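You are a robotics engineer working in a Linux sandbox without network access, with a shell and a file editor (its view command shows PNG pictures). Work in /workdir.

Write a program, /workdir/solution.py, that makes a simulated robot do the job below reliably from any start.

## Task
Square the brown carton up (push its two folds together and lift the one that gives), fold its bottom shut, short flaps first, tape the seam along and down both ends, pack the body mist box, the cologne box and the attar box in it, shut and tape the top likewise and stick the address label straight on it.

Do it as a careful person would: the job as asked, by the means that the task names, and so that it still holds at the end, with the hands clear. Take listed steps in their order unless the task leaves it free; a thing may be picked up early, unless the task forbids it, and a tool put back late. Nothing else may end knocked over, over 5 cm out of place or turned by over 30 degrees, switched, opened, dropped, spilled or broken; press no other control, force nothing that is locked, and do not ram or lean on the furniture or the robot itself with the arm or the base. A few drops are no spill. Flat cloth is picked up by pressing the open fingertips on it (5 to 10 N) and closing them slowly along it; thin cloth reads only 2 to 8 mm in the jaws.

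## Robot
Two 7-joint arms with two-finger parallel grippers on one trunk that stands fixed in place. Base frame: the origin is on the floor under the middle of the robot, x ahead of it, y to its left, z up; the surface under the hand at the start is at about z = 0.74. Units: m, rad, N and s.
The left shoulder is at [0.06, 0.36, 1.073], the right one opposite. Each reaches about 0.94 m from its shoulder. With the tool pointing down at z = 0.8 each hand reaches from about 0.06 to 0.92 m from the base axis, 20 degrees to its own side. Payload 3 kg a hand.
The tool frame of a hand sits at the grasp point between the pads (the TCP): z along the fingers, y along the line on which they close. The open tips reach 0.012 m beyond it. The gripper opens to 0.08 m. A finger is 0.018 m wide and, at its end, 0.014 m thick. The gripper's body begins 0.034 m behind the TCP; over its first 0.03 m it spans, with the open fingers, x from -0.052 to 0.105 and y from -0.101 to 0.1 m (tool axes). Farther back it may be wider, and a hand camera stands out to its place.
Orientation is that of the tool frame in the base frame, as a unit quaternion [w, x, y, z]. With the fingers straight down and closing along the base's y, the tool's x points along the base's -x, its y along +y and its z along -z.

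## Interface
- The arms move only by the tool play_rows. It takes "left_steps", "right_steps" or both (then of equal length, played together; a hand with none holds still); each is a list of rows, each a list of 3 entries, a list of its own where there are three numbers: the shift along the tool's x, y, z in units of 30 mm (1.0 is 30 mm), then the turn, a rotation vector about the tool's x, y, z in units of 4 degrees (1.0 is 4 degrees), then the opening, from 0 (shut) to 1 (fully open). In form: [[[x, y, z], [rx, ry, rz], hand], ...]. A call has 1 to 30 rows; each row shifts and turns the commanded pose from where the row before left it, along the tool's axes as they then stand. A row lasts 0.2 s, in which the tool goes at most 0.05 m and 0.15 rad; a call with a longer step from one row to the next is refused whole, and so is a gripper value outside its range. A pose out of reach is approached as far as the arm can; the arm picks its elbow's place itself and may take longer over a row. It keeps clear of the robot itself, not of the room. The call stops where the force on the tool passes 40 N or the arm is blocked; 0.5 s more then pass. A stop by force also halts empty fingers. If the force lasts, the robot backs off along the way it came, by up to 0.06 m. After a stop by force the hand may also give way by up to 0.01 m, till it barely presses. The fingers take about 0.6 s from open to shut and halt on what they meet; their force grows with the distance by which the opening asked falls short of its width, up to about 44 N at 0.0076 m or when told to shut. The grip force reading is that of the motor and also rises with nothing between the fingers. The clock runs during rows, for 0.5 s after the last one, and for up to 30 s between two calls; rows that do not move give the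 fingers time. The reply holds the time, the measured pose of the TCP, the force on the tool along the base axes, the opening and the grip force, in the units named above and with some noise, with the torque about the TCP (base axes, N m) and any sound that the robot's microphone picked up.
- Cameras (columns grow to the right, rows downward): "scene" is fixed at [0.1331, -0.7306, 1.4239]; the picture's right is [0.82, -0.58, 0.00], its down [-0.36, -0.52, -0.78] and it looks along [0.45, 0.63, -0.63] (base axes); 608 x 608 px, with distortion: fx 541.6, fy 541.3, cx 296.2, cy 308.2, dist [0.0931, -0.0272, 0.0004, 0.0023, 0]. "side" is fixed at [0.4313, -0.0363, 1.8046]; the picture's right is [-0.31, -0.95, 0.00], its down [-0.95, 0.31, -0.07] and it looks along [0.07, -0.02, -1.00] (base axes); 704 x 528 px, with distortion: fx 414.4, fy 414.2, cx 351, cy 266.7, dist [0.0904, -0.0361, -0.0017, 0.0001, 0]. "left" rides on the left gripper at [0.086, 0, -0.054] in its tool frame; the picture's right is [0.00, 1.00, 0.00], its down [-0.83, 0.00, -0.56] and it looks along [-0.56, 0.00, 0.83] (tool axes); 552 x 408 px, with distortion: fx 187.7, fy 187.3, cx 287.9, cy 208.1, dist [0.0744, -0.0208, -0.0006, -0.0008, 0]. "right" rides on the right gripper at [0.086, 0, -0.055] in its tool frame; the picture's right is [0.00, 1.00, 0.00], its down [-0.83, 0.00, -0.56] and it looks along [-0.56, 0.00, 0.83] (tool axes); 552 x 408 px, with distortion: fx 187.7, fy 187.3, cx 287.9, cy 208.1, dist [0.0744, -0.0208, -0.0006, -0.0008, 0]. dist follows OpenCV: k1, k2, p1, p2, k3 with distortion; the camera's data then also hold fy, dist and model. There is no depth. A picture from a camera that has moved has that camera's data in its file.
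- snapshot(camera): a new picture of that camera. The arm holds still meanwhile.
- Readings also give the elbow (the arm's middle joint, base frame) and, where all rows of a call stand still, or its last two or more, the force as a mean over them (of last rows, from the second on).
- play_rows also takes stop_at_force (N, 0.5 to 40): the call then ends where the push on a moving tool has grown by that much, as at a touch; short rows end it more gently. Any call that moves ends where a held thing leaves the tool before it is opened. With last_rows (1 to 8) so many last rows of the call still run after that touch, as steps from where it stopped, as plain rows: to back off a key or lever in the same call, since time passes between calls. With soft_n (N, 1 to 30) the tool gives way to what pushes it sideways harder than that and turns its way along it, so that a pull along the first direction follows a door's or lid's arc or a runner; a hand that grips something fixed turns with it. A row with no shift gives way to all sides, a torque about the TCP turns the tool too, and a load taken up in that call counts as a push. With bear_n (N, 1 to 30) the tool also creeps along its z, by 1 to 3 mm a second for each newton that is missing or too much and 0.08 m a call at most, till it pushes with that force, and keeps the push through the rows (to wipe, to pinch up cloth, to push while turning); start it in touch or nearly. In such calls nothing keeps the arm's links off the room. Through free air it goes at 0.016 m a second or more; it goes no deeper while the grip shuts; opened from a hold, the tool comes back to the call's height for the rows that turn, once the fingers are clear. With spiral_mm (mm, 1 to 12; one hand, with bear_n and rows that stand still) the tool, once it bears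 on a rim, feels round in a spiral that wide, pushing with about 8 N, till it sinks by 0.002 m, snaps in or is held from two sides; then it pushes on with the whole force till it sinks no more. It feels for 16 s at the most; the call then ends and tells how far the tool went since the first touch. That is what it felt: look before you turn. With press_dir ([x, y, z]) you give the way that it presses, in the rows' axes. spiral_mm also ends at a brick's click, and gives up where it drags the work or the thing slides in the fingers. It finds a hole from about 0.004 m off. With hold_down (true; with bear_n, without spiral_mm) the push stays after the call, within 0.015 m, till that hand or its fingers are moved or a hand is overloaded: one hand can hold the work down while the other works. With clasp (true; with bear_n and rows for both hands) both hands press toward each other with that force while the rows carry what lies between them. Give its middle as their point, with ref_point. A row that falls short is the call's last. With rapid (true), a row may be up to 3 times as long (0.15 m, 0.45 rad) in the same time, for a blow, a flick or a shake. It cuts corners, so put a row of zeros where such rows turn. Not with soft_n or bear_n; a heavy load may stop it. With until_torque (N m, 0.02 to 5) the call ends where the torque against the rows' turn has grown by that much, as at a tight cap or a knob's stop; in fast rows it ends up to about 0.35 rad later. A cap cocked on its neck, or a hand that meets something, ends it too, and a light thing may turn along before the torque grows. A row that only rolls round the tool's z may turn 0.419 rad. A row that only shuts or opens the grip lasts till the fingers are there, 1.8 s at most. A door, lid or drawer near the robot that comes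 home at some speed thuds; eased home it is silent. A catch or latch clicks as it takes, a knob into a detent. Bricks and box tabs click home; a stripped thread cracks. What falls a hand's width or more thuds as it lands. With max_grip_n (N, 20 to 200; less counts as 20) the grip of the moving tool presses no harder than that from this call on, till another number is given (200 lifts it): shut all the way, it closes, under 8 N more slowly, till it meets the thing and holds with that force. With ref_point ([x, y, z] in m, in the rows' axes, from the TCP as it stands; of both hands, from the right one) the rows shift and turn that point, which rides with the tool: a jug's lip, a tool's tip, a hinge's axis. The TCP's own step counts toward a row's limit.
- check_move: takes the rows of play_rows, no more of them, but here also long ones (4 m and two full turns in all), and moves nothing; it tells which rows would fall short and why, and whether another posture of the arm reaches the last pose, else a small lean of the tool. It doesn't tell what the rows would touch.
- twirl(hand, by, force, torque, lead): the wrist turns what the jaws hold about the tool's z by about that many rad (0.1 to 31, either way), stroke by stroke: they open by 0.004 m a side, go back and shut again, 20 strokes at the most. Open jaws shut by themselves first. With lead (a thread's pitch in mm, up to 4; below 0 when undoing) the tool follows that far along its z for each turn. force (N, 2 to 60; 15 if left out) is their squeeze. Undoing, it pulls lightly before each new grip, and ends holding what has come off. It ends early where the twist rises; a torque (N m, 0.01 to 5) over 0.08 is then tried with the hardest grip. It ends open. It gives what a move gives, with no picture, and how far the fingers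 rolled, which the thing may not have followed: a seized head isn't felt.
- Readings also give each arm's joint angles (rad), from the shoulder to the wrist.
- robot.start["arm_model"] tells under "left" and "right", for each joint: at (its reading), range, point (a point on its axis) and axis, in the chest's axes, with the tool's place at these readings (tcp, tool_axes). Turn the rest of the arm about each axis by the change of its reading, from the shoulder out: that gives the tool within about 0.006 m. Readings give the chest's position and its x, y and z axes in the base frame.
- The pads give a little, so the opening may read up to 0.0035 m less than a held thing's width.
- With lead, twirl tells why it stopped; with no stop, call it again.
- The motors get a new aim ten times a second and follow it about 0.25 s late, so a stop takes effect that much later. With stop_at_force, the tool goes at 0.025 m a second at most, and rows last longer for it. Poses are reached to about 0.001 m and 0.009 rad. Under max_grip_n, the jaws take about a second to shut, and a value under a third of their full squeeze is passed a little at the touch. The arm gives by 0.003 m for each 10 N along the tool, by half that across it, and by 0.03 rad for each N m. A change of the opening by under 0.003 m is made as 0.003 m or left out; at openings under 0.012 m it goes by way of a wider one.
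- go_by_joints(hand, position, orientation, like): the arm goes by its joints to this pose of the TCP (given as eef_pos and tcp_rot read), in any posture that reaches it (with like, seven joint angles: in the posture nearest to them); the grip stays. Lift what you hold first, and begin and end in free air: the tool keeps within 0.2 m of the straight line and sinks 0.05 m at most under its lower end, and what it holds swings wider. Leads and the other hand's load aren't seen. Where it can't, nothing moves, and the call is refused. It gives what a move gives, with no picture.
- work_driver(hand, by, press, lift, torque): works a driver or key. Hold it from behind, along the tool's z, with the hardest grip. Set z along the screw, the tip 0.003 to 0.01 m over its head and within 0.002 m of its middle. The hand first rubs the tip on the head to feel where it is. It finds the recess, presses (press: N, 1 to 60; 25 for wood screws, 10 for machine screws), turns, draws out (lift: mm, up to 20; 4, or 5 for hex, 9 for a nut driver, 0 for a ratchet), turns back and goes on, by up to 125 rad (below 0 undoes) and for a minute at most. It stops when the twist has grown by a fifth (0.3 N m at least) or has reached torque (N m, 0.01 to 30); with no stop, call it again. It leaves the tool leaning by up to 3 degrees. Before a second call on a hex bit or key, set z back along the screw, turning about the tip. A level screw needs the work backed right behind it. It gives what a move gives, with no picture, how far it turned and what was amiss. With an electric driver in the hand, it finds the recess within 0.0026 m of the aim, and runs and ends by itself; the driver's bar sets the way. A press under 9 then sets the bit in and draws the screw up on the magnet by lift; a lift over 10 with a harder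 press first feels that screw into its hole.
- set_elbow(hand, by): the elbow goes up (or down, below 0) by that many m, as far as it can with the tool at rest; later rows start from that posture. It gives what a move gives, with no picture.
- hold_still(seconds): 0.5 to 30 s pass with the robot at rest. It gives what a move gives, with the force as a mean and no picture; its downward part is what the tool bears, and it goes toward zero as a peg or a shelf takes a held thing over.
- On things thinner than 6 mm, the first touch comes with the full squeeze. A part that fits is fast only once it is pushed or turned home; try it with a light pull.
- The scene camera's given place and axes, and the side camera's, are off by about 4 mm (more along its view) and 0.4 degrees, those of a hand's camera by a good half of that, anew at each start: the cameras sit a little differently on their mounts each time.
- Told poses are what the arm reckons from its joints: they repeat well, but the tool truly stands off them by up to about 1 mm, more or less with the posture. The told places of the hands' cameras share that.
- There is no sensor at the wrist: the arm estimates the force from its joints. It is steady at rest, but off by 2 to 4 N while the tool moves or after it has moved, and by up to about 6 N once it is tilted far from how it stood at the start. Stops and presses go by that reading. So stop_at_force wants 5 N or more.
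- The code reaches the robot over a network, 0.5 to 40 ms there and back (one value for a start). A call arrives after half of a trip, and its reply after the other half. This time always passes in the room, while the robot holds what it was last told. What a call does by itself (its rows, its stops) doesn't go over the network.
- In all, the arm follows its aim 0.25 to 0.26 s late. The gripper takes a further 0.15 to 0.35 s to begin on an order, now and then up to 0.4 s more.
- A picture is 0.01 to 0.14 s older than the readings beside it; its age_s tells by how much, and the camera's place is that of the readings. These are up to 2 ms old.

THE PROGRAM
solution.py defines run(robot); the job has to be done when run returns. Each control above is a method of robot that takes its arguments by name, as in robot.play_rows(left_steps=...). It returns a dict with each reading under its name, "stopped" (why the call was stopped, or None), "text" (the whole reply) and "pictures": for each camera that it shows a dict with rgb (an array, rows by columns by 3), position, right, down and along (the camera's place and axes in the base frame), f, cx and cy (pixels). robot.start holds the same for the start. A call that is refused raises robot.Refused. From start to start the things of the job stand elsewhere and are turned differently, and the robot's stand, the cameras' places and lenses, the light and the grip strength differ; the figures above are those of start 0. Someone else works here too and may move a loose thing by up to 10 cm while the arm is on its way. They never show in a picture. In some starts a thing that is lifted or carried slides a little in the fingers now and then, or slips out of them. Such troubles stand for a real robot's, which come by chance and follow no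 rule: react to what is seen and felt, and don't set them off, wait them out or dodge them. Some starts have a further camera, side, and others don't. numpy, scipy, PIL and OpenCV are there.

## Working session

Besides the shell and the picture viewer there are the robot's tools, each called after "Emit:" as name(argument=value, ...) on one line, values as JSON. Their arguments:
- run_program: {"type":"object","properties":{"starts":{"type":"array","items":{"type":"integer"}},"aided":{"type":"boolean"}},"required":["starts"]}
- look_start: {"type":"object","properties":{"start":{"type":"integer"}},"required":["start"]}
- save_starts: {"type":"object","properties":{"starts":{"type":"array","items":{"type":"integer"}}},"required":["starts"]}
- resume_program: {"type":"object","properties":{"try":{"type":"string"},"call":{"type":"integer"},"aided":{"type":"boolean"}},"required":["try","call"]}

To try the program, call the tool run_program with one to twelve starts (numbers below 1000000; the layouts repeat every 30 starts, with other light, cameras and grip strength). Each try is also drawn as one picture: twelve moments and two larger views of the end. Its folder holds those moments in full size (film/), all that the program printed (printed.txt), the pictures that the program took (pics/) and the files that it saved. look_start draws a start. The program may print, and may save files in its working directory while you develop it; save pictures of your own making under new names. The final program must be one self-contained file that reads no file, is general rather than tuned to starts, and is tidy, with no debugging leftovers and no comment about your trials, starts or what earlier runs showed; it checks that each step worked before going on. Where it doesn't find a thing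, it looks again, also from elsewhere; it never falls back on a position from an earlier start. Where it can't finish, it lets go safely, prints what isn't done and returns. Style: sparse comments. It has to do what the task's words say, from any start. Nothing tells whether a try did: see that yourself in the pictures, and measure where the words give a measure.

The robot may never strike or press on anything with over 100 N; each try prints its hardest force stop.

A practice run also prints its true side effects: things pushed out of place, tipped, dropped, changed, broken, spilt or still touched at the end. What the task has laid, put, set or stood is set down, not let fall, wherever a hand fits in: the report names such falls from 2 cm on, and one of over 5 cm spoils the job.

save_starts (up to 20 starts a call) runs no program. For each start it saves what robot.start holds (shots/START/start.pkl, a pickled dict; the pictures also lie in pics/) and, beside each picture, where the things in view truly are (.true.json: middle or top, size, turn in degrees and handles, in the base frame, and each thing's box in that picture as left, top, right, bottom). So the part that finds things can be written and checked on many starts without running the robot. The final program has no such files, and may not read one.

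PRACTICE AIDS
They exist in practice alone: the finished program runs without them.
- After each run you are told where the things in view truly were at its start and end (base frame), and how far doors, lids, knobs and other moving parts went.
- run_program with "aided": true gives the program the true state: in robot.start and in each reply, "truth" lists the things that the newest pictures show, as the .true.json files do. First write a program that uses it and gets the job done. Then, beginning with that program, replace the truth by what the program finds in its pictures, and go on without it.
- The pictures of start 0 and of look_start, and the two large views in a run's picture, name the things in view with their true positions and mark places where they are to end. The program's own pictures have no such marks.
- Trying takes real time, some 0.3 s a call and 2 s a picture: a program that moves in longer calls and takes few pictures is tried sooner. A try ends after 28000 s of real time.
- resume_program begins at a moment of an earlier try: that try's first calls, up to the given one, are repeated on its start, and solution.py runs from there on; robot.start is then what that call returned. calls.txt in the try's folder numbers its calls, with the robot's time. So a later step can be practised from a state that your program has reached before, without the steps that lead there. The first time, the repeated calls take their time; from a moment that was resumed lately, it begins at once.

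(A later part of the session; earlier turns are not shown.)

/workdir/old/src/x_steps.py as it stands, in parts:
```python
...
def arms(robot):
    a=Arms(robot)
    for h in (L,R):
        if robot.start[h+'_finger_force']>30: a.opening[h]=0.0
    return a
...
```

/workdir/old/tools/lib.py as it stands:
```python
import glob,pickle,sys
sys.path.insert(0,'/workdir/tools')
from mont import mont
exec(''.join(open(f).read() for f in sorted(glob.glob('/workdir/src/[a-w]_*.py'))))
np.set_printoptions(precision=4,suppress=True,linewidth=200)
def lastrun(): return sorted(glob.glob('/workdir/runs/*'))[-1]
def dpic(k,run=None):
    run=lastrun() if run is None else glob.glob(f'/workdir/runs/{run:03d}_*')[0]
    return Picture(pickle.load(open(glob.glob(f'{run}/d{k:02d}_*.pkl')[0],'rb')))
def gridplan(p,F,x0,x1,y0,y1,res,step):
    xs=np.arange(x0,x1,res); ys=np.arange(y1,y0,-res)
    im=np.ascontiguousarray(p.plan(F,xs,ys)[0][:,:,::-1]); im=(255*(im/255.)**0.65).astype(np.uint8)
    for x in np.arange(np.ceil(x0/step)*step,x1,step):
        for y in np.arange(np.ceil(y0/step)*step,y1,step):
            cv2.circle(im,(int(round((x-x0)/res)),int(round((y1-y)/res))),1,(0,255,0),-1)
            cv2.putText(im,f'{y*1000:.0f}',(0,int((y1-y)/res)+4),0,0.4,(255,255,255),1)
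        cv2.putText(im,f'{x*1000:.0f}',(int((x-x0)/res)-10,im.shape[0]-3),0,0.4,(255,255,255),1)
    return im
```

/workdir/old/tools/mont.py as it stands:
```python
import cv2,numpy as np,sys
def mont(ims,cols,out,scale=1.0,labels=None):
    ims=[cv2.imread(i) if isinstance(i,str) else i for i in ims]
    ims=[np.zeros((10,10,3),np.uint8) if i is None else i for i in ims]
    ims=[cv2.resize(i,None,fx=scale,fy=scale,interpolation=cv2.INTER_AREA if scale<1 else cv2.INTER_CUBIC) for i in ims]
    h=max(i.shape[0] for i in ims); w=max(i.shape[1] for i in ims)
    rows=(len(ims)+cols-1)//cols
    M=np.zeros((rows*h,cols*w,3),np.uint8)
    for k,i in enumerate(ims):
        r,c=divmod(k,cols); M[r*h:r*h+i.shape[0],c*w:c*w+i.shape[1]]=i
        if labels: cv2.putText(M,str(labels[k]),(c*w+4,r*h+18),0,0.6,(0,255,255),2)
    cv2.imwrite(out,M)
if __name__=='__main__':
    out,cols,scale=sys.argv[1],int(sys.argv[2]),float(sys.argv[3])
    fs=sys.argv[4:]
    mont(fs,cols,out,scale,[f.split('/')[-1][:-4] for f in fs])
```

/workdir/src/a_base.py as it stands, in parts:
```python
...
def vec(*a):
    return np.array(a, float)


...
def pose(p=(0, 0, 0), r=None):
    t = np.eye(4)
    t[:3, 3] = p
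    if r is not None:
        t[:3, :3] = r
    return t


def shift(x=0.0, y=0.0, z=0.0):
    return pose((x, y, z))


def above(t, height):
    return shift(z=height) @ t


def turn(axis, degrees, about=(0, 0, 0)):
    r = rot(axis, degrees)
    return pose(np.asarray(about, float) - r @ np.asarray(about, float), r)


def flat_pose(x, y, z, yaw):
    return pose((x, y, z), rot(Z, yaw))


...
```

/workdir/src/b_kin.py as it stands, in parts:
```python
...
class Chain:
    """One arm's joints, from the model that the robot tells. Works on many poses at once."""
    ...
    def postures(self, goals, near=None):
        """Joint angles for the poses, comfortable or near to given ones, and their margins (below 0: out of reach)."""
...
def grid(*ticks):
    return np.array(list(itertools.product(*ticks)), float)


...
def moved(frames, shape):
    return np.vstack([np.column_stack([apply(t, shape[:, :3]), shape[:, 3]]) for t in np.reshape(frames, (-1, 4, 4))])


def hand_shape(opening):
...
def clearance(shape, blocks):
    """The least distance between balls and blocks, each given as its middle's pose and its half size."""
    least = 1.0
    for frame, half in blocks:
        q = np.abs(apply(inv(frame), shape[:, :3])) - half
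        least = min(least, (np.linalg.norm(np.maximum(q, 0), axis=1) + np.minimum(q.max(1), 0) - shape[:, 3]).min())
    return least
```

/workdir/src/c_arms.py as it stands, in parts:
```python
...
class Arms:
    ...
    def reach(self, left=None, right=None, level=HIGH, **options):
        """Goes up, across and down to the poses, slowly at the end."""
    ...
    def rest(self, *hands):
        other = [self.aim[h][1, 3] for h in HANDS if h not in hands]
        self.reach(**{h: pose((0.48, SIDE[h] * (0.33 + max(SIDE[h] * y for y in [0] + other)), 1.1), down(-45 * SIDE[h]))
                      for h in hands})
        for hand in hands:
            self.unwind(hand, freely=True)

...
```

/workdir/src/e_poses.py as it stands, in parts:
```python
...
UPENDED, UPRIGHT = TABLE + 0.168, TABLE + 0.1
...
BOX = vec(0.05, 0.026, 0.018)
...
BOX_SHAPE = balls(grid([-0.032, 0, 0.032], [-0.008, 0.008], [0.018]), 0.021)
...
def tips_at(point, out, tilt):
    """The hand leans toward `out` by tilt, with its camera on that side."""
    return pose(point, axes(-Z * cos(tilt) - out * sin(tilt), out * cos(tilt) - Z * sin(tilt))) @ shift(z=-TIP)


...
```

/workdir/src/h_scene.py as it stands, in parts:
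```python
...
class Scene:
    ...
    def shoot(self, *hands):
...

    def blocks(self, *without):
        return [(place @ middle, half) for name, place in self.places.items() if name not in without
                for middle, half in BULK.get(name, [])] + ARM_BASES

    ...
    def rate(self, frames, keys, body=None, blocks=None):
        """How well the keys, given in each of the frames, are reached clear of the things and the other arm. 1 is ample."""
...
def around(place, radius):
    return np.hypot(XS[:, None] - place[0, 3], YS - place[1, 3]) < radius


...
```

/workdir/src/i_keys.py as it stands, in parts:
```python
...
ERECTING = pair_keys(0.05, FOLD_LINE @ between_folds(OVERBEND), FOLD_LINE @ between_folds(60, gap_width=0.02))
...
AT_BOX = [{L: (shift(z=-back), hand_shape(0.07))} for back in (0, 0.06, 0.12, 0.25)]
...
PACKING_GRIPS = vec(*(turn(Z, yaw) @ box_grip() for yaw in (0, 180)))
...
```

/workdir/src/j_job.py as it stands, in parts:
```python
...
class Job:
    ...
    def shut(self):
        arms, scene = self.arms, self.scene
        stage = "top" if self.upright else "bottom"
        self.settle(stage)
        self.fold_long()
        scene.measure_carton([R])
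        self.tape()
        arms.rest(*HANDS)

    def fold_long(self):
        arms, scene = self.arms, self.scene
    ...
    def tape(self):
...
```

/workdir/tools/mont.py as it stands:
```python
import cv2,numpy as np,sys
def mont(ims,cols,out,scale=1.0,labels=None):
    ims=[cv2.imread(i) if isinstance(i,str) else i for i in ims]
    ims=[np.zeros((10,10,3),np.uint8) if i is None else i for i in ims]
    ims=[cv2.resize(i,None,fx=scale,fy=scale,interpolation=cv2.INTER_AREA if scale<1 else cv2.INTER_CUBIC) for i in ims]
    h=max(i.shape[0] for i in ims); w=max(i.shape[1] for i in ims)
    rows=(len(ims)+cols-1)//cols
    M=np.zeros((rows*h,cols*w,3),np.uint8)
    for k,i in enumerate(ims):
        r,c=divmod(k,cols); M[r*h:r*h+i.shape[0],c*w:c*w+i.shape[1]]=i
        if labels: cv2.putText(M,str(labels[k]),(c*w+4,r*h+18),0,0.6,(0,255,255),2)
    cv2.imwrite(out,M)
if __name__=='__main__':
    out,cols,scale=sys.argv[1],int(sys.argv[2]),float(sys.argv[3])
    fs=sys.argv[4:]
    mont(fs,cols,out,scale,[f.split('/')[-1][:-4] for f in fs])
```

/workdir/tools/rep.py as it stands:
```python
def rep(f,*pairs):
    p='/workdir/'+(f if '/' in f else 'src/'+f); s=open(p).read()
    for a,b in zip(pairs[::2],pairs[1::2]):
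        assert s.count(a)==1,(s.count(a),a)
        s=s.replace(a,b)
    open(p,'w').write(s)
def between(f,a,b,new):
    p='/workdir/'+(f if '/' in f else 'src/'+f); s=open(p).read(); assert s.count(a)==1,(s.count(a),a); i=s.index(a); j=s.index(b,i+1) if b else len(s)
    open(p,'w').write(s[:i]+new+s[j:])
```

```bash
cd /workdir && nproc && cat tools/lib.py | head -60 && cat tools/stubs.py && sed -n 70,200p tmp/dry.txt | grep -v "rear~" | cut -c1-200
```

```text
2
import glob,pickle,sys,time,os
sys.path.insert(0,'/workdir/tools')
from mont import mont
exec(''.join(open(f).read() for f in sorted(glob.glob('/workdir/src/[a-w]_*.py'))))
np.set_printoptions(precision=4,suppress=True,linewidth=200)
def lastrun(): return sorted(glob.glob('/workdir/runs/*'))[-1]
def raw(f):
    d=pickle.load(open(f[:-4]+'.pkl','rb')); d['rgb']=np.ascontiguousarray(cv2.imread(f[:-4]+'.png')[:,:,::-1]); return d
def files(run,pat='*'): return sorted(glob.glob(f'{run}/d*{pat}*.pkl'))
def rundir(n,s=''): return sorted(glob.glob(f'/workdir/runs/{n:03d}_start{s}' if s!='' else f'/workdir/runs/{n:03d}_*'))
def tpose(t): return flat_pose(*t.get('centre',t.get('top')),t['yaw'])
SURV=sorted([d for n in (34,35,36) for d in rundir(n)],key=lambda d:int(d.split('start')[1]))
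def gridplan(p,F,x0,x1,y0,y1,res,step):
    xs=np.arange(x0,x1,res); ys=np.arange(y1,y0,-res)
    im=np.ascontiguousarray(p.plan(F,xs,ys)[0][:,:,::-1]); im=(255*(im/255.)**0.65).astype(np.uint8)
    for x in np.arange(np.ceil(x0/step)*step,x1,step):
        for y in np.arange(np.ceil(y0/step)*step,y1,step):
            cv2.circle(im,(int(round((x-x0)/res)),int(round((y1-y)/res))),1,(0,255,0),-1)
            cv2.putText(im,f'{y*1000:.0f}',(0,int((y1-y)/res)+4),0,0.4,(255,255,255),1)
        cv2.putText(im,f'{x*1000:.0f}',(int((x-x0)/res)-10,im.shape[0]-3),0,0.4,(255,255,255),1)
    return im
def recs(d):
    f=open(d+'/rec.pkl','rb'); out=[]
    try:
        while 1: out.append(pickle.load(f))
    except EOFError: return out
def picture(f,mount=None):
    r=raw(f); h=f[:-4].split('_')[-1]
    if 'tool' not in r:
        d=os.path.dirname(f); t=float(open(d+'/calls.txt').read().split('\n')[r['call']-1].split()[1]); s=[x[2] for x in recs(d) if x[2]['clock']<=t+0.11][-1]
        r['tool']=pose(s[h+'_eef_pos'],Rotation.from_quat(np.roll(s[h+'_tcp_rot'],-1)).as_matrix()); r['opening']=s[h+'_grip_width']
    p=Picture(r,r['tool']); p.opening=r['opening']
    if mount is not None: p.correct(mount[h],r['opening'])
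    p.rgb=r['rgb']; p.truth=r['truth']; p.tool=r['tool']; p.fresh=r['fresh']; return p
def classes(p):
    im=np.zeros(p.rgb.shape,np.uint8)
    for k,c in dict(table=(90,60,30),card=(60,130,190),tape=(0,255,0),crimson=(160,0,255),red=(0,0,255),yellow=(0,255,255),navy=(255,60,60),white=(255,255,255),black=(110,110,110)).items(): im[p.masks[k]>0.5]=c
    im[p.clear<0.5]//=3; return im
def drawn(p,faces,im=None):
    im=np.ascontiguousarray(p.rgb[:,:,::-1]) if im is None else im
    for q in p.project(rims(faces)).reshape(-1,2): cv2.circle(im,tuple(np.int32(q.round()).tolist()),0,(0,255,0),-1)
    return im
def tr(T,n):
    k={'flat carton':'brown carton','tape gun':'red tape gun','label':'address label','leaflet':'carton leaflet'}.get(n,n)
    if k not in T: return None
    F=tpose(T[k])
    if n=='flat carton': F=F@shift(0.07)
    return vec(F[0,3],F[1,3],yaw_of(F)+(90 if 'box' in n else 0))
def err(v,t,n): e=v-t; return vec(e[0]*1000,e[1]*1000,wrap(e[2],180 if 'box' in n else 360))
def camerr(p,v):
    C=pose(p.at,p.axes); return C@inv(pose(v[:3],Rotation.from_rotvec(np.radians(v[3:6])).as_matrix()))@inv(C)
def mounts(d): return {h:np.median(sum([mount_errors(picture(f)) for f in files(d,h)[:2]],[]) or [0*X],0) for h in HANDS}
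def ktrue(T):
    t=T['brown carton']; up=t['centre'][2]<0.83; sk=(T['right wall']['now']-90); K=flat_pose(*t['centre'][:2],UPRIGHT if up else UPENDED,t['yaw'])@shift(-0.07*sin(sk),(0.00175+0.07*cos(sk))*(-1 if up else 1)); sk*=-1 if up else 1
    e='top' if up else 'bottom'; g=lambda n:[v['now'] for k,v in T.items() if k.startswith(n) and e in k][0]
    return K,sk,[g('left'),g('right'),*((g('back'),g('front')) if up else (g('front'),g('back')))]
def meas(r,h): return pose(r[h+'_eef_pos'],Rotation.from_quat(np.roll(r[h+'_tcp_rot'],-1)).as_matrix())
def state(d,k):
    import zlib; return pickle.loads(zlib.decompress(open(f'{d}/state{k:02d}.z','rb').read()))
def track(d):
def need(c,t): pass
def _shoot(self,*hands): self.arms.robot.pics+=len(hands); return [None]*len(hands)
def _table(self,p): self.near,self.left,self.bare=LAYOUT['near'],LAYOUT['left'],LAYOUT['bare']
def _see(self,name,pictures,within=9):
    if name not in self.places: self.places[name]=LAYOUT['places'][name]
    if name=='label': self.places['feeder']=self.places[name]
    return True
Scene.shoot,Scene.see_table,Scene.see=_shoot,_table,_see
Scene.see_carton=lambda self,p: True
def _press(self,starts,towards,force,give,reach=0.012,first=0.0):
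    d=first+force*give; self.move(**starts,speed=0.05); self.move(**{h:pose(towards[h]*d)@starts[h] for h in starts},speed=0.015,rest=4); return {h:d for h in starts}
Arms.press=_press
Job.check_load=lambda *a: None
def _hold(self,start,force): self.arms.move(above(start,-0.003),speed=0.02,rest=12)
Job.hold=_hold
def _roll(self,points,twist=0):
    for p in points[:3 if points is CUTTING else 99]: self.arms.move(right=self.hand(p,0),speed=0.05,spin=0.25,rest=2)
    return ''
Roller.roll=_roll; Roller.learn=lambda *a: None
  1.erect:271 l.wrist-table=-35 l.q2=0.00 l.q6=0.03
  1.withdraw:277<erect l.q2=0.00 l.wrist-table=1
  1.withdraw:278<erect l.JUMP=-219
  3.touch<tape:346 r.fore~fore=3
== 8 near 0.33 t=692 calls=336 pics=45 jumps=24 cpu=32 b(0.47,-0.02,-152)0.8 e(0.47,-0.02,-136)1.0 t(0.45,0.07,-160)0.9 p(0.47,0.07,-144)1.0 t(0.48,0.07,-84)1.0
  4.turn_over:371 r.q4=0.03
== 9 near 0.37 t=707 calls=339 pics=45 jumps=21 cpu=35 b(0.51,-0.08,-160)0.7 e(0.52,-0.08,-144)1.0 t(0.52,0.04,-176)1.0 p(0.52,0.01,-152)1.0 t(0.52,0.01,-84)1.0
== 10 near 0.22 t=721 calls=348 pics=45 jumps=31 cpu=36 b(0.44,-0.02,-144)0.6 e(0.44,0.01,-144)1.0 t(0.47,0.04,-160)0.8 p(0.47,0.07,-144)1.0 t(0.44,0.07,-76)1.0
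  4.turn_over:371 r.q4=0.03
  10.tape:351<shut l.JUMP=-57
== 11 near 0.28 t=713 calls=341 pics=45 jumps=29 cpu=37 b(0.47,-0.02,-152)0.7 e(0.50,-0.08,-144)1.0 t(0.44,0.10,-160)0.9 p(0.53,0.13,-136)1.0 t(0.49,0.13,-84)1.0
  4.turn_over:371 r.q4=0.02
== 12 near 0.22 t=725 calls=348 pics=45 jumps=30 cpu=39 b(0.44,0.04,-152)0.6 e(0.44,0.04,-144)1.0 t(0.44,0.10,-160)0.9 p(0.47,0.07,-144)1.0 t(0.43,0.07,-84)1.0
  1.erect:255 r.cam-tape=4
  1.withdraw:278<erect l.JUMP=-179
== 13 near 0.27 t=699 calls=337 pics=43 jumps=27 cpu=38 b(0.44,0.01,-144)0.7 e(0.44,0.01,-144)1.0 t(0.48,0.07,-168)1.0 p(0.49,0.07,-144)1.0 t(0.48,0.07,-84)1.0
  1.withdraw:277<erect r.q4=0.03
== 14 near 0.22 t=725 calls=346 pics=45 jumps=29 cpu=38 b(0.44,-0.02,-144)0.6 e(0.44,0.01,-144)1.0 t(0.42,0.25,-176)0.6 p(0.47,0.25,-152)0.5 t(0.46,0.10,-60)1.0
  4.turn_over:371 r.q4=0.04
  5.splay:389 l.wrist~neck=-14 r.neck~wrist=-14
  10.fold_long:320<shut l.wrist~wrist=5
  10.fold_long:328<shut l.q4=0.03
  10.fold_long:329<shut l.q4=0.04
  10.tape:350<shut l.q4=0.03
== 15 near 0.22 t=697 calls=334 pics=43 jumps=23 cpu=38 b(0.41,0.04,-144)0.6 e(0.41,0.04,-144)1.0 t(0.44,0.10,-160)0.9 p(0.47,0.10,-144)0.9 t(0.44,0.07,-76)1.0
  1.withdraw:277<erect r.q4=0.00
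  3.fold_long:321<shut l.q4=0.00
  3.tape:351<shut l.q4=0.02
  4.turn_over:371 r.q4=0.02
== 16 near 0.33 t=703 calls=336 pics=45 jumps=19 cpu=36 b(0.47,-0.02,-152)0.8 e(0.47,-0.02,-144)1.0 t(0.48,0.07,-168)1.0 p(0.49,0.07,-144)1.0 t(0.51,0.07,-84)1.0
  4.turn_over:371 r.q4=0.03
== 17 near 0.23 t=714 calls=342 pics=45 jumps=25 cpu=39 b(0.45,0.04,-152)0.7 e(0.45,0.04,-144)1.0 t(0.47,0.07,-168)0.9 p(0.48,0.07,-144)1.0 t(0.44,0.07,-84)1.0
  10.put:209<tape r.REACH r.q4=0.00
== 18 near 0.22 t=705 calls=337 pics=45 jumps=19 cpu=42 b(0.41,0.04,-144)0.6 e(0.41,0.04,-136)1.0 t(0.44,0.10,-160)0.9 p(0.47,0.10,-144)0.9 t(0.44,0.07,-76)1.0
  3.fold_long:321<shut l.q4=0.00
  3.tape:351<shut l.q4=0.02
  4.turn_over:371 r.q4=0.02
  10.put:209<tape r.q4=0.04
== 19 near 0.22 t=714 calls=338 pics=45 jumps=21 cpu=37 b(0.38,-0.23,-120)0.7 e(0.40,0.04,-120)1.0 t(0.45,0.19,-176)0.8 p(0.47,0.16,-144)0.6 t(0.38,0.01,-76)1.0
  1.withdraw:277<erect l.q4=0.00 l.wrist-own=5
  1.withdraw:278<erect l.JUMP=-178
  4.withdraw:277<turn_over r.REACH r.q4=0.00
  5.splay:389 l.wrist~neck=8 r.neck~wrist=8
```

```bash
cd /workdir && cat py.sh && ./py.sh <<'E'
st=pickle.load(open('/workdir/shots/4/start.pkl','rb'))
ch={h:Chain(st['arm_model'][h],vec(*st['chest position'])) for h in HANDS}
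for K in [(0.48,-0.29,-120),(0.46,-0.05,-112),(0.38,0.07,-120),(0.40,0.04,-120),(0.44,0.01,-144),(0.43,.01,-128),(0.5,-0.08,-144),(0.41,0.04,-136),(0.39,-0.26,-128),(0.39,-0.26,-144),(0.37,-0.21,-128)]:
    F=flat_pose(K[0],K[1],UPENDED,K[2])
    print(K,*[ch[h].postures(F@ERECTING[0][h][0])[0][0].round(2) for h in HANDS])
E
OMP_NUM_THREADS=1 UPTO=2 TR='erect:2(6|7)|withdraw' H=l EV=6 EZ=1 python3 tools/dry.py 7 | cut -c1-170
```

```text
#!/bin/bash
# py.sh < script : runs with tools/lib loaded
cd /workdir; rm -f tmp/a.png; (echo "import sys; sys.path.insert(0,'/workdir/tools'); exec(open('/workdir/tools/lib.py').read())"; cat) > tmp/t.py; python3 tmp/t.py
(0.48, -0.29, -120) [ 0.43  0.76  0.4   1.97  2.34  1.06 -1.46] [-0.4   0.67 -0.09  2.09  1.01  1.83 -1.28]
(0.46, -0.05, -112) [ 0.13  0.46  0.26  2.58  2.21  1.41 -1.55] [-0.07  0.61  0.12  2.22  1.31  1.59 -1.25]
(0.38, 0.07, -120) [-0.06  0.38  0.06  2.77  1.71  1.55 -1.59] [ 0.13  0.5   0.25  2.49  1.76  1.42 -1.43]
(0.4, 0.04, -120) [-0.01  0.4   0.11  2.72  1.81  1.52 -1.56] [ 0.08  0.51  0.21  2.47  1.67  1.45 -1.4 ]
(0.44, 0.01, -144) [-0.01  0.59  0.15  2.27  1.39  1.54 -1.27] [ 0.08  0.42  0.21  2.67  2.12  1.47 -1.57]
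(0.43, 0.01, -128) [ 0.01  0.47  0.15  2.53  1.7   1.48 -1.44] [ 0.04  0.48  0.17  2.51  1.75  1.46 -1.44]
(0.5, -0.08, -144) [ 0.08  0.72  0.24  2.02  1.49  1.43 -1.15] [-0.07  0.46  0.08  2.56  1.85  1.5  -1.46]
(0.41, 0.04, -136) [-0.03  0.49  0.11  2.48  1.48  1.53 -1.4 ] [ 0.11  0.44  0.23  2.63  2.03  1.45 -1.54]
(0.39, -0.26, -128) [ 0.41  0.66  0.41  2.19  2.25  1.17 -1.48] [-0.36  0.49 -0.18  2.49  1.06  1.73 -1.47]
(0.39, -0.26, -144) [ 0.37  0.74  0.39  2.02  1.83  1.2  -1.25] [-0.38  0.42 -0.23  2.69  1.26  1.67 -1.56]
(0.37, -0.21, -128) [ 0.35  0.58  0.4   2.36  2.23  1.25 -1.52] [-0.29  0.44 -0.14  2.61  1.15  1.67 -1.51]
1.erect:265 0 l [ 0.37 -0.07  0.77] [ 0.56  0.57  0.3   2.3  -0.42  0.17 -0.18] easy [ 0.5  0.6  0.3  2.3 -0.4  0.2 -0.2]
1.erect:265 6 l [ 0.38 -0.06  0.84] [ 0.28  0.4   0.55  2.44 -0.32  0.13 -0.32] easy [ 0.4  0.4  0.4  2.5 -0.   0.1 -0.6]
1.erect:265 12 l [0.4  0.01 0.89] [-0.42  0.24  1.14  2.59 -0.05  0.22 -0.73] easy [ 0.4  0.1  0.4  2.6  0.5  0.3 -1.2]
1.erect:265 18 l [0.42 0.08 0.95] [-1.38  0.32  1.93  2.66 -0.08  0.41 -0.9 ] easy [ 0.3 -0.1  0.3  2.6  0.6  0.5 -1.4]
1.erect:265 21 l [0.43 0.12 0.97] [-1.58  0.44  2.03  2.66 -0.19  0.53 -0.92] easy [ 0.3 -0.2  0.3  2.6  0.6  0.6 -1.5]
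1.erect:265 0 l [0.44 0.13 0.98] [-1.63  0.48  2.05  2.65 -0.22  0.57 -0.93] easy [ 0.3 -0.2  0.2  2.6  0.6  0.7 -1.5]
1.erect:265 6 l [0.45 0.16 1.  ] [-1.66  0.73  1.92  2.69 -0.19  0.55 -1.12] easy [ 0.2 -0.3  0.1  2.6  0.9  0.8 -1.9]
1.erect:265 12 l [0.45 0.14 1.  ] [-1.52  1.17  1.58  2.75 -0.12  0.34 -1.43] easy [ 0.1 -0.1  0.1  2.6  1.4  1.1 -2.4]
1.erect:265 18 l [0.45 0.11 0.99] [-1.45  1.63  1.34  2.72 -0.11  0.29 -1.7 ] easy [ 0.   0.1  0.1  2.6  1.7  1.5 -2.7]
1.erect:265 20 l [0.45 0.08 0.99] [-1.36  1.65  1.35  2.71 -0.11  0.21 -1.7 ] easy [ 0.1  0.1  0.1  2.6  1.7  1.5 -2.7]
1.erect:270 0 l [0.45 0.08 0.99] [-1.36  1.64  1.35  2.71 -0.08  0.21 -1.64] easy [ 0.1  0.1  0.1  2.6  1.7  1.5 -2.6]
1.erect:270 6 l [0.44 0.08 0.99] [-1.35  1.58  1.4   2.72  0.16  0.2  -1.28] easy [ 0.1  0.1  0.1  2.6  1.7  1.5 -2.1]
1.erect:270 12 l [0.44 0.08 1.  ] [-1.34  1.51  1.46  2.72  0.39  0.22 -0.92] easy [ 0.1  0.1  0.1  2.6  1.7  1.5 -1.6]
1.erect:270 15 l [0.44 0.08 1.  ] [-1.34  1.48  1.48  2.72  0.51  0.23 -0.74] easy [ 0.1  0.1  0.1  2.6  1.7  1.5 -1.3]
1.erect:270 0 l [0.44 0.08 1.  ] [-1.34  1.46  1.49  2.72  0.55  0.24 -0.67] easy [ 0.1  0.1  0.1  2.6  1.7  1.5 -1.2]
1.erect:270 6 l [0.43 0.05 0.98] [-1.23  1.73  1.33  2.8   0.07 -0.2  -0.36] easy [ 0.2  0.1  0.2  2.7  2.1  1.4 -1.2]
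1.erect:270 12 l [0.43 0.03 0.91] [-1.03  1.73  0.99  2.67 -0.82 -0.44  0.25] easy [ 0.2  0.3  0.3  2.7  2.2  1.4 -1.4]
1.erect:270 14 l [0.43 0.03 0.88] [-0.97  1.72  0.89  2.56 -1.1  -0.48  0.48] easy [ 0.1  0.4  0.3  2.6  2.2  1.4 -1.5]
1.erect:271 0 l [0.43 0.03 0.88] [-0.96  1.73  0.87  2.54 -1.15 -0.48  0.52] easy [ 0.1  0.4  0.3  2.6  2.2  1.4 -1.5]
1.erect:271 6 l [0.42 0.06 0.86] [-1.05  1.73  0.79  2.52 -1.39 -0.45  0.69] easy [ 0.1  0.4  0.2  2.6  2.1  1.5 -1.6]
1.erect:271 12 l [0.41 0.1  0.86] [-1.13  1.64  0.73  2.51 -1.69 -0.48  0.98] easy [ 0.   0.4  0.2  2.7  2.   1.5 -1.6]
1.erect:271 15 l [0.4  0.12 0.86] [-1.13  1.56  0.7   2.51 -1.77 -0.55  1.07] easy [ 0.   0.4  0.1  2.7  2.   1.5 -1.6]
1.withdraw:277<erect 0 l [0.4  0.12 0.9 ] [-1.19  1.53  0.76  2.6  -1.71 -0.49  1.05] easy [ 0.   0.2  0.1  2.8  2.   1.5 -1.5]
1.withdraw:277<erect 6 l [0.4  0.12 1.11] [-1.48  1.33  1.43  2.91 -1.19 -0.29  1.13] easy [ 0.2 -0.6  0.   2.9  2.   1.2 -0.8]
1.withdraw:277<erect 0 l [0.41 0.16 1.11] [-1.71  1.73  1.47  2.92 -0.83  0.22  0.71] easy [ 0.1 -0.5 -0.   2.8  1.7  1.4 -0.8]
1.withdraw:277<erect 2 l [0.44 0.23 1.11] [-1.85  1.73  1.62  2.74 -0.22  0.7   0.25] easy [-0.1 -0.2 -0.2  2.6  1.4  1.7 -0.8]
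1.withdraw:278<erect 0 l [0.44 0.24 1.11] [-1.85  1.66  1.68  2.72 -0.26  0.75  0.26] easy [-0.1 -0.3 -0.2  2.6  1.3  1.6 -0.8]
1.withdraw:278<erect 6 l [0.46 0.29 1.1 ] [-1.83  1.31  1.97  2.52 -0.52  1.11  0.18] easy [-0.  -0.4 -0.1  2.5  0.7  1.2 -0.8]
1.withdraw:278<erect 12 l [0.48 0.33 1.1 ] [-1.75  0.97  2.11  2.35 -0.79  1.47 -0.05] easy [ 0.  -0.4  0.   2.4  0.   1.1 -0.7]
== 7 near 0.23 t=134 calls=65 pics=11 jumps=4 cpu=26 b(0.38,-0.29,-120)0.8 e(0.46,-0.05,-112)1.0 t(0.38,-0.29,-120)0.5 p(0.48,0.07,-144)1.0 t(0.44,0.07,-84)1.0
  1.erect:270 l.wrist-table=-2 l.q2=0.00
  1.erect:271 l.wrist-table=-35 l.q2=0.00 l.q6=0.03
  1.withdraw:277<erect l.q2=0.00 l.wrist-table=1
  1.withdraw:278<erect l.JUMP=-219
```

```bash
cd /workdir && ./e.sh <<'E'
rep('j_job','flat_pose(max(0.45, scene.near + 0.12), 0','flat_pose(max(0.53, scene.near + 0.12), 0')
between('h_scene','        scores = vec(*(min(clearance(room, [(t @ shift(z=BOX[2]), BOX)])','def around(place','''        frames = frames[self.arms.chains[L].postures(above(frames @ grip, 0.2))[1] > 0.1]
        scores = vec(*(min(clearance(room, [(t @ shift(z=BOX[2]), BOX)]), clearance(moved(t, BOX_SHAPE), blocks)) for t in frames))
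        best = np.argsort(-scores)[:max(100, np.sum(scores > 0.025))]
        frames, scores = frames[best], (scores[best] - 0.01) / 0.025
        again = np.max([self.rate(frames @ g, AT_BOX, blocks=self.blocks(name, "flat carton") + later) for g in PACKING_GRIPS], 0)
        scores = np.min([scores, again, self.rate(frames @ grip, AT_BOX, blocks=blocks)], 0)
        return frames[np.argmax(np.interp(scores, (-1, 0.5, 0.9), (-6, 0, 0.2)) + frames[:, 1, 3] + 0.3 * frames[:, 0, 3])]


''')
E
cat e.sh; grep -n "def around" -B3 -A3 src/h_scene.py; OMP_NUM_THREADS=1 python3 tools/dry.py 1 4 7 12 19 2 | grep -v "rear~" | cut -c1-200
```

```text
#!/bin/bash
cd /workdir; (cat tools/rep.py; cat) | python3
94-        return [(place @ middle, half) for name, place in self.places.items() if name not in without
95-                for middle, half in BULK.get(name, [])] + ARM_BASES
96-
97:    def around_box(self, name):
98-        return self.blocks(name) + ([] if self.carton is None else carton_blocks(self.carton, self.flaps))
99-
100-    def rate(self, frames, keys, body=None, blocks=None):
--
143-        return frames[np.argmax(np.minimum(scores, 0.9) + frames[:, 1, 3] + 0.3 * frames[:, 0, 3])]
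144-
145-
146:def around(place, radius):
147-    return np.hypot(XS[:, None] - place[0, 3], YS - place[1, 3]) < radius
148-
149-
== 1 near 0.27 t=1287 calls=696 pics=80 jumps=35 cpu=118 b(0.44,0.01,-144)0.7 e(0.43,0.01,-128)1.0 t(0.43,0.10,-160)0.8 p(0.52,0.13,-136)1.0 t(0.48,0.13,-84)1.0
  1.put:209<make_room l.REACH
  1.put:210<make_room l.REACH
  1.put:211<make_room l.REACH
  1.put:213<make_room l.REACH
  1.hover:174<take_box l.REACH
  5.take:189<take_box l.wrist-K=6
  5.take:190<take_box l.wrist-K=6
  5.take:193<take_box l.wrist-K=7
  5.put:209<make_room l.wrist-K=6
  5.put:210<make_room l.wrist-K=6
  5.put:211<make_room l.wrist-K=6
  8.hover:174<take_box l.REACH
  8.take:189<take_box l.REACH
  8.take:190<take_box l.REACH
  8.take:193<take_box l.REACH
  8.pack:401 l.REACH
== 4 near 0.27 t=718 calls=335 pics=45 jumps=22 cpu=37 b(0.39,-0.26,-120)0.8 e(0.48,-0.29,-120)0.9 t(0.43,-0.29,-128)0.8 p(0.52,0.16,-136)0.9 t(0.49,0.19,-76)1.0
  1.erect:270 l.wrist-table=-14 l.q2=0.00
  1.erect:271 l.wrist-table=-35 l.q6=0.00 l.q2=0.00
  1.withdraw:277<erect l.q6=0.00 l.q2=0.00 l.wrist-table=1
  1.withdraw:278<erect l.JUMP=-218
== 7 near 0.23 t=729 calls=344 pics=45 jumps=25 cpu=37 b(0.38,-0.29,-120)0.8 e(0.46,-0.05,-112)1.0 t(0.38,-0.29,-120)0.5 p(0.48,0.07,-144)1.0 t(0.44,0.07,-84)1.0
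  1.erect:270 l.wrist-table=-2 l.q2=0.00
  1.erect:271 l.wrist-table=-35 l.q2=0.00 l.q6=0.03
  1.withdraw:277<erect l.q2=0.00 l.wrist-table=1
  1.withdraw:278<erect l.JUMP=-219
  3.touch<tape:346 r.fore~fore=3
== 12 near 0.22 t=725 calls=348 pics=45 jumps=30 cpu=41 b(0.44,0.04,-152)0.6 e(0.44,0.04,-144)1.0 t(0.44,0.10,-160)0.9 p(0.47,0.07,-144)1.0 t(0.43,0.07,-84)1.0
  1.erect:255 r.cam-tape=4
  1.withdraw:278<erect l.JUMP=-179
== 19 near 0.22 t=714 calls=338 pics=45 jumps=21 cpu=38 b(0.38,-0.23,-120)0.7 e(0.40,0.04,-120)1.0 t(0.45,0.19,-176)0.8 p(0.47,0.16,-144)0.6 t(0.38,0.01,-76)1.0
  1.withdraw:277<erect l.q4=0.00 l.wrist-own=5
  1.withdraw:278<erect l.JUMP=-178
  4.withdraw:277<turn_over r.REACH r.q4=0.00
  5.splay:389 l.wrist~neck=8 r.neck~wrist=8
== 2 near 0.23 t=708 calls=336 pics=43 jumps=25 cpu=38 b(0.42,0.04,-144)0.6 e(0.42,0.04,-144)1.0 t(0.44,0.10,-168)0.8 p(0.48,0.10,-144)0.9 t(0.44,0.07,-84)1.0
  1.withdraw:277<erect r.q4=0.00
  3.fold_long:321<shut l.q4=0.00
  3.tape:351<shut l.q4=0.04
  4.turn_over:371 r.q4=0.03
  10.put:209<tape r.REACH r.q4=0.00Traceback (most recent call last):
  File "<stdin>", line 10, in <module>
  File "<stdin>", line 2, in rep
FileNotFoundError: [Errno 2] No such file or directory: '/workdir/src/j_job'
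```

```bash
cd /workdir && cat tools/rep.py && ./e.sh <<'E' && OMP_NUM_THREADS=1 python3 tools/dry.py 1 4 7 12 19 2 | grep -v "rear~" | cut -c1-200
rep('j_job.py','flat_pose(max(0.45, scene.near + 0.12), 0','flat_pose(max(0.53, scene.near + 0.12), 0')
between('h_scene.py','        scores = vec(*(min(clearance(room, [(t @ shift(z=BOX[2]), BOX)])','def around(place','''        frames = frames[self.arms.chains[L].postures(above(frames @ grip, 0.2))[1] > 0.1]
        scores = vec(*(min(clearance(room, [(t @ shift(z=BOX[2]), BOX)]), clearance(moved(t, BOX_SHAPE), blocks)) for t in frames))
        best = np.argsort(-scores)[:max(100, np.sum(scores > 0.025))]
        frames, scores = frames[best], (scores[best] - 0.01) / 0.025
        again = np.max([self.rate(frames @ g, AT_BOX, blocks=self.blocks(name, "flat carton") + later) for g in PACKING_GRIPS], 0)
        scores = np.min([scores, again, self.rate(frames @ grip, AT_BOX, blocks=blocks)], 0)
        return frames[np.argmax(np.interp(scores, (-1, 0.5, 0.9), (-6, 0, 0.2)) + frames[:, 1, 3] + 0.3 * frames[:, 0, 3])]


''')
E
```

```text
def rep(f,*pairs):
    p='/workdir/'+(f if '/' in f else 'src/'+f); s=open(p).read()
    for a,b in zip(pairs[::2],pairs[1::2]):
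        assert s.count(a)==1,(s.count(a),a)
        s=s.replace(a,b)
    open(p,'w').write(s)
def between(f,a,b,new):
    p='/workdir/'+(f if '/' in f else 'src/'+f); s=open(p).read(); assert s.count(a)==1,(s.count(a),a); i=s.index(a); j=s.index(b,i+1) if b else len(s)
    open(p,'w').write(s[:i]+new+s[j:])
== 1 near 0.27 t=731 calls=349 pics=45 jumps=32 cpu=36 b(0.44,0.01,-144)0.7 e(0.43,0.01,-128)1.0 t(0.43,0.10,-160)0.8 p(0.52,0.13,-136)1.0 t(0.48,0.13,-84)1.0
== 4 near 0.27 t=714 calls=334 pics=45 jumps=21 cpu=35 b(0.39,-0.26,-120)0.8 e(0.48,-0.29,-120)0.9 t(0.43,-0.29,-128)0.8 p(0.52,0.16,-136)0.9 t(0.49,0.19,-76)1.0
== 7 near 0.23 t=738 calls=346 pics=45 jumps=27 cpu=38 b(0.38,-0.29,-120)0.8 e(0.46,-0.05,-112)1.0 t(0.38,-0.29,-120)0.5 p(0.48,0.07,-144)1.0 t(0.44,0.07,-84)1.0
  1.put:209<make_room l.JUMP=-26
  3.touch<tape:346 r.fore~fore=3
== 12 near 0.22 t=729 calls=348 pics=45 jumps=30 cpu=37 b(0.44,0.04,-152)0.6 e(0.44,0.04,-144)1.0 t(0.44,0.10,-160)0.9 p(0.47,0.07,-144)1.0 t(0.43,0.07,-84)1.0
  1.erect:255 r.cam-tape=4
  1.withdraw:277<erect l.JUMP=-42
== 19 near 0.22 t=733 calls=345 pics=45 jumps=28 cpu=35 b(0.38,-0.23,-120)0.7 e(0.40,0.04,-120)1.0 t(0.45,0.19,-176)0.8 p(0.47,0.16,-144)0.6 t(0.38,0.01,-76)1.0
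  1.withdraw:277<erect l.JUMP=-32 l.q4=0.03 l.wrist-own=6
  4.withdraw:277<turn_over r.REACH r.q4=0.00
  5.splay:389 l.wrist~neck=8 r.neck~wrist=8
== 2 near 0.23 t=716 calls=341 pics=45 jumps=23 cpu=40 b(0.38,-0.26,-120)0.8 e(0.43,-0.02,-112)1.0 t(0.44,0.10,-168)0.8 p(0.48,0.10,-144)0.9 t(0.44,0.07,-84)1.0
  1.withdraw:277<erect l.q4=0.00
  10.put:209<tape r.REACH r.q4=0.00
```

```bash
cd /workdir && ./e.sh <<'E' && ./mk.sh "_STRICT=True" && OMP_NUM_THREADS=1 UPTO=4 python3 tools/dry.py 7 18 | grep -v "rear~" | cut -c1-200; sed -n '/def track/,$p' tools/lib.py
rep('j_job.py','''        self.tape()
        arms.rest(*HANDS)
''','''        self.tape()
        scene.see_tape()
        arms.rest(*HANDS)
''')
rep('h_scene.py','''    def blocks(self, *without):''','''    def see_tape(self):
        """Looks at both ends of the carton."""
        views = {}
        for hand, out in zip(HANDS, (-X, X)):
            frames = vec(*(self.carton @ turn(Z, yaw, out * 0.1) @ tips_at(out * 0.13 + Z * height, out, tilt)
                           for height, tilt, yaw in grid((0.035, 0.07), (10, -10), (0, 30, -30))))
            scores = self.rate(frames, [{hand: (pose(), hand_shape(0.08))}], blocks=self.blocks())
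            views[hand] = frames[np.minimum(scores, 0.7).argmax()]
        self.arms.reach(**views, grip=0.08)
        self.shoot(*HANDS)

    def blocks(self, *without):''')
E
```

```text
== 7 near 0.23 t=322 calls=154 pics=22 jumps=11 cpu=32 b(0.38,-0.29,-120)0.8 e(0.46,-0.05,-112)1.0 t(0.38,-0.29,-120)0.5 p(0.48,0.07,-144)1.0 t(0.44,0.07,-84)1.0
  1.put:209<make_room l.JUMP=-26
  3.touch<tape:347 r.fore~fore=3
== 18 near 0.22 t=322 calls=154 pics=22 jumps=11 cpu=34 b(0.41,0.04,-144)0.6 e(0.41,0.04,-136)1.0 t(0.44,0.10,-160)0.9 p(0.47,0.10,-144)0.9 t(0.44,0.07,-76)1.0
  3.fold_long:322<shut l.q4=0.00
  3.tape:352<shut l.q4=0.02
def track(d):
    k=int(sorted(glob.glob(d+'/state*.z'))[0][-4:-2]); aim=dict(state(d,k)['arms']['aim'])
    for name,kw,r in recs(d):
        for h in HANDS:
            for m,s,_ in kw.get(h+'_steps',[]): aim[h]=aim[h]@pose(np.array(m)*0.03,Rotation.from_rotvec(np.radians(s)*4).as_matrix())
            if r['stopped'] and h+'_steps' in kw: aim[h]=meas(r,h)
        yield r,dict(aim),kw

def unfold(p,K,res=0.0008):
    """end wall, top, end wall in a row"""
    u=np.arange(-0.2035,0.2035,res); v=np.arange(0.08,-0.08,-res); U,V=np.meshgrid(u,v)
    P=np.stack([np.clip(U,-0.1035,0.1035),V,SHUT+0.0015-np.maximum(0,np.abs(U)-0.1035)],-1); q=p.project(apply(K,P)).astype(np.float32)
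    im=cv2.remap(np.ascontiguousarray(p.rgb[:,:,::-1]),q[...,0],q[...,1],cv2.INTER_CUBIC); c=apply(inv(K),p.at)
    im[(np.abs(U)>0.1035)&(np.sign(U)*c[0]<0.11)]=0; return im
```

Emit:
run_program(starts=[20,21,22,23,24,25,27,28,29,4,7,14], aided=true)

```text
start 20: the program ran to its end; ended at 76 s after 32 calls; force stops 0; side effects: none; picture: runs/043_start20/film.png
truly, at the start (base frame, m): brown carton middle [0.4, -0.184, 0.742], turned -87.0 degrees; body mist box middle [0.384, 0.005, 0.758], turned 175.0 degrees; brown carton inside top [0.355, -0.187, 0.813], turned -87.0 degrees; cologne box middle [0.557, 0.024, 0.758], turned -87.0 degrees; attar box middle [0.533, 0.162, 0.758], turned -67.0 degrees; address label middle [0.658, -0.171, 0.815], turned -99.0 degrees; brown carton back top flap middle [0.493, -0.32, 0.751], turned to 0.0 degrees (shut 90.0, open 0.0); brown carton right top flap middle [0.491, -0.35, 0.744], turned to -0.0 degrees (shut 90.0, open 0.0); brown carton back wall middle [0.407, -0.324, 0.751], turned to 178.0 degrees (shut 90.0, open 0.0); brown carton right wall middle [0.409, -0.354, 0.744], turned to 2.0 degrees (shut 90.0, open 0.0); brown carton front top flap middle [0.486, -0.18, 0.742], turned to 0.0 degrees (shut 90.0, open 0.0); brown carton right bottom flap middle [0.326, -0.358, 0.744], turned to -0.0 degrees (shut 90.0, open 0.0); brown carton left top flap middle [0.48, -0.15, 0.748], turned to 0.0 degrees (shut 90.0, open 0.0); brown carton back bottom flap middle [0.321, -0.329, 0.751], turned to 0.0 degrees (shut 90.0, open 0.0); label feeder middle [0.701, -0.177, 0.777], turned -99.0 degrees; brown carton left wall middle [0.398, -0.154, 0.748], turned to 2.0 degrees (shut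 90.0, open 0.0)
truly, at the end (base frame, m): brown carton middle [0.4, -0.184, 0.742], turned -87.0 degrees; body mist box middle [0.82, 0.31, 0.758], turned 0.0 degrees; brown carton inside top [0.355, -0.187, 0.813], turned -87.0 degrees; cologne box middle [0.586, 0.103, 0.758], turned -85.0 degrees; attar box middle [0.533, 0.162, 0.758], turned -67.0 degrees; address label middle [0.658, -0.171, 0.815], turned -99.0 degrees; brown carton left top flap middle [0.48, -0.15, 0.748], turned to 0.0 degrees (shut 90.0, open 0.0); brown carton front top flap middle [0.486, -0.18, 0.742], turned to 0.0 degrees (shut 90.0, open 0.0); brown carton left wall middle [0.398, -0.154, 0.748], turned to 2.0 degrees (shut 90.0, open 0.0); label feeder middle [0.701, -0.177, 0.777], turned -99.0 degrees; brown carton right wall middle [0.409, -0.354, 0.744], turned to 2.0 degrees (shut 90.0, open 0.0); brown carton back wall middle [0.407, -0.324, 0.751], turned to 178.0 degrees (shut 90.0, open 0.0); brown carton right top flap middle [0.491, -0.35, 0.744], turned to -0.0 degrees (shut 90.0, open 0.0); brown carton back top flap middle [0.493, -0.32, 0.751], turned to 0.0 degrees (shut 90.0, open 0.0); brown carton right bottom flap middle [0.326, -0.358, 0.744], turned to -0.0 degrees (shut 90.0, open 0.0); brown carton back bottom flap middle [0.321, -0.329, 0.751], turned to 0.0 degrees (shut 90.0, open 0.0)
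truly, parts that move: brown carton back top flap turns from 90 (shut) to 0 (open) degrees: 0 at the start, 0 to 0 on the way, 0 at the end; brown carton right top flap turns from 90 (shut) to 0 (open) degrees: -0 at the start, -0 to -0 on the way, -0 at the end; brown carton back wall turns from 90 (shut) to 0 (open) degrees: 178 at the start, 178 to 178 on the way, 178 at the end; brown carton right wall turns from 90 (shut) to 0 (open) degrees: 2 at the start, 2 to 2 on the way, 2 at the end; brown carton front top flap turns from 90 (shut) to 0 (open) degrees: 0 at the start, 0 to 0 on the way, 0 at the end; brown carton right bottom flap turns from 90 (shut) to 0 (open) degrees: -0 at the start, -0 to -0 on the way, -0 at the end; brown carton left top flap turns from 90 (shut) to 0 (open) degrees: 0 at the start, 0 to 0 on the way, 0 at the end; brown carton back bottom flap turns from 90 (shut) to 0 (open) degrees: 0 at the start, 0 to 0 on the way, 0 at the end
Stopped at 1 squaring the carton up Failed('the fingers missed what they were to take')

start 21: the program ran to its end; ended at 28 s after 14 calls; force stops 0; side effects: none; picture: runs/043_start21/film.png
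truly, at the start (base frame, m): brown carton middle [0.454, -0.159, 0.742], turned -51.0 degrees; body mist box middle [0.533, 0.206, 0.758], turned 75.0 degrees; brown carton inside top [0.419, -0.187, 0.813], turned -51.0 degrees; cologne box middle [0.546, 0.051, 0.758], turned -66.0 degrees; attar box middle [0.409, 0.199, 0.758], turned 153.0 degrees; address label middle [0.674, 0.081, 0.815], turned -53.0 degrees; label feeder middle [0.708, 0.107, 0.777], turned -53.0 degrees; brown carton back top flap middle [0.609, -0.213, 0.751], turned to 0.0 degrees (shut 90.0, open 0.0); brown carton back wall middle [0.542, -0.267, 0.751], turned to 178.0 degrees (shut 90.0, open 0.0); brown carton back bottom flap middle [0.475, -0.322, 0.751], turned to 0.0 degrees (shut 90.0, open 0.0); brown carton right bottom flap middle [0.497, -0.343, 0.744], turned to -0.0 degrees (shut 90.0, open 0.0); brown carton front top flap middle [0.521, -0.104, 0.742], turned to 0.0 degrees (shut 90.0, open 0.0); brown carton left top flap middle [0.499, -0.083, 0.748], turned to 0.0 degrees (shut 90.0, open 0.0); brown carton left wall middle [0.435, -0.135, 0.748], turned to 2.0 degrees (shut 90.0, open 0.0); brown carton front bottom flap middle [0.387, -0.213, 0.742], turned to 0.0 degrees (shut 90.0, open 0.0); brown carton left bottom flap middle [0.371, -0.187, 0.748], turned to 0.0 degrees (shut 90.0, open 0.0)
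truly, at the end (base frame, m): body mist box middle [0.533, 0.206, 0.758], turned 75.0 degrees; brown carton inside top [0.419, -0.187, 0.813], turned -51.0 degrees; cologne box middle [0.546, 0.051, 0.758], turned -66.0 degrees; attar box middle [0.409, 0.199, 0.758], turned 153.0 degrees; address label middle [0.674, 0.081, 0.815], turned -53.0 degrees; brown carton left top flap middle [0.499, -0.083, 0.748], turned to 0.0 degrees (shut 90.0, open 0.0); brown carton front top flap middle [0.521, -0.104, 0.742], turned to 0.0 degrees (shut 90.0, open 0.0); brown carton left wall middle [0.435, -0.135, 0.748], turned to 2.0 degrees (shut 90.0, open 0.0); red tape gun middle [0.618, -0.534, 0.769], turned 32.0 degrees; label feeder middle [0.708, 0.107, 0.777], turned -53.0 degrees; brown carton left bottom flap middle [0.371, -0.187, 0.748], turned to 0.0 degrees (shut 90.0, open 0.0)
truly, parts that move: brown carton back top flap turns from 90 (shut) to 0 (open) degrees: 0 at the start, 0 to 0 on the way, 0 at the end; brown carton back wall turns from 90 (shut) to 0 (open) degrees: 178 at the start, 178 to 178 on the way, 178 at the end; brown carton back bottom flap turns from 90 (shut) to 0 (open) degrees: 0 at the start, 0 to 0 on the way, 0 at the end; brown carton right bottom flap turns from 90 (shut) to 0 (open) degrees: -0 at the start, -0 to -0 on the way, -0 at the end; brown carton front top flap turns from 90 (shut) to 0 (open) degrees: 0 at the start, 0 to 0 on the way, 0 at the end; brown carton left top flap turns from 90 (shut) to 0 (open) degrees: 0 at the start, 0 to 0 on the way, 0 at the end; brown carton left wall turns from 90 (shut) to 0 (open) degrees: 2 at the start, 2 to 2 on the way, 2 at the end; brown carton front bottom flap turns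 from 90 (shut) to 0 (open) degrees: 0 at the start, 0 to 0 on the way, 0 at the end
Stopped at 0 finding the things Failed('not found: label, leaflet, flat carton, attar box')

start 22: the program ran to its end; ended at 103 s after 47 calls; force stops 0; side effects: none; picture: runs/043_start22/film.png
truly, at the start (base frame, m): brown carton middle [0.403, -0.099, 0.742], turned -78.0 degrees; body mist box middle [0.445, 0.163, 0.758], turned -51.0 degrees; brown carton inside top [0.359, -0.108, 0.813], turned -78.0 degrees; cologne box middle [0.591, 0.179, 0.758], turned -90.0 degrees; attar box middle [0.311, 0.082, 0.758], turned -91.0 degrees; address label middle [0.635, 0.027, 0.815], turned -81.0 degrees; carton leaflet middle [0.845, -0.294, 0.873], turned -82.0 degrees; label feeder middle [0.678, 0.034, 0.777], turned -81.0 degrees; brown carton back top flap middle [0.516, -0.218, 0.751], turned to 0.0 degrees (shut 90.0, open 0.0); brown carton right top flap middle [0.518, -0.249, 0.744], turned to -0.0 degrees (shut 90.0, open 0.0); brown carton front top flap middle [0.487, -0.082, 0.742], turned to 0.0 degrees (shut 90.0, open 0.0); brown carton left top flap middle [0.477, -0.053, 0.748], turned to 0.0 degrees (shut 90.0, open 0.0); brown carton back wall middle [0.432, -0.236, 0.751], turned to 178.0 degrees (shut 90.0, open 0.0); brown carton right wall middle [0.438, -0.266, 0.744], turned to 2.0 degrees (shut 90.0, open 0.0); brown carton left wall middle [0.397, -0.07, 0.748], turned to 2.0 degrees (shut 90.0, open 0.0); red tape gun middle [0.542, -0.476, 0.769], turned 2.0 degrees
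truly, at the end (base frame, m): brown carton middle [0.403, -0.099, 0.742], turned -78.0 degrees; body mist box middle [0.82, 0.401, 0.758], turned 0.0 degrees; brown carton inside top [0.359, -0.108, 0.813], turned -78.0 degrees; cologne box middle [0.702, 0.401, 0.758], turned 0.0 degrees; attar box middle [0.799, 0.286, 0.758], turned 89.0 degrees; address label middle [0.635, 0.027, 0.815], turned -81.0 degrees; brown carton back wall middle [0.432, -0.236, 0.751], turned to 178.0 degrees (shut 90.0, open 0.0); brown carton right wall middle [0.438, -0.266, 0.744], turned to 2.0 degrees (shut 90.0, open 0.0); brown carton right bottom flap middle [0.357, -0.283, 0.744], turned to -0.0 degrees (shut 90.0, open 0.0); brown carton back bottom flap middle [0.347, -0.254, 0.751], turned to 0.0 degrees (shut 90.0, open 0.0); label feeder middle [0.678, 0.034, 0.777], turned -81.0 degrees; brown carton right top flap middle [0.518, -0.249, 0.744], turned to -0.0 degrees (shut 90.0, open 0.0); brown carton back top flap middle [0.516, -0.218, 0.751], turned to 0.0 degrees (shut 90.0, open 0.0); red tape gun middle [0.542, -0.476, 0.769], turned 2.0 degrees; brown carton front bottom flap middle [0.318, -0.117, 0.742], turned to 0.0 degrees (shut 90.0, open 0.0); brown carton front top flap middle [0.487, -0.082, 0.742], turned to 0.0 degrees (shut 90.0, open 0.0)
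truly, parts that move: brown carton back top flap turns from 90 (shut) to 0 (open) degrees: 0 at the start, 0 to 0 on the way, 0 at the end; brown carton right top flap turns from 90 (shut) to 0 (open) degrees: -0 at the start, -0 to -0 on the way, -0 at the end; brown carton front top flap turns from 90 (shut) to 0 (open) degrees: 0 at the start, 0 to 0 on the way, 0 at the end; brown carton left top flap turns from 90 (shut) to 0 (open) degrees: 0 at the start, 0 to 0 on the way, 0 at the end; brown carton back wall turns from 90 (shut) to 0 (open) degrees: 178 at the start, 178 to 178 on the way, 178 at the end; brown carton right wall turns from 90 (shut) to 0 (open) degrees: 2 at the start, 2 to 2 on the way, 2 at the end; brown carton left wall turns from 90 (shut) to 0 (open) degrees: 2 at the start, 2 to 2 on the way, 2 at the end; brown carton right bottom flap turns from 90 (shut) to 0 (open) degrees: -0 at the start, -0 to -0 on the way, -0 at the end
Stopped at 1 squaring the carton up Failed('stopped in row 23 (left hand): the held thing left the tool; the commanded pose is now the m

start 23: the program ran to its end; ended at 777 s after 393 calls; force stops 0; side effects: wk gun is still touched; body mist box was let fall 2 cm into its place; cologne box was let fall 2 cm into its place; picture: runs/043_start23/film.png
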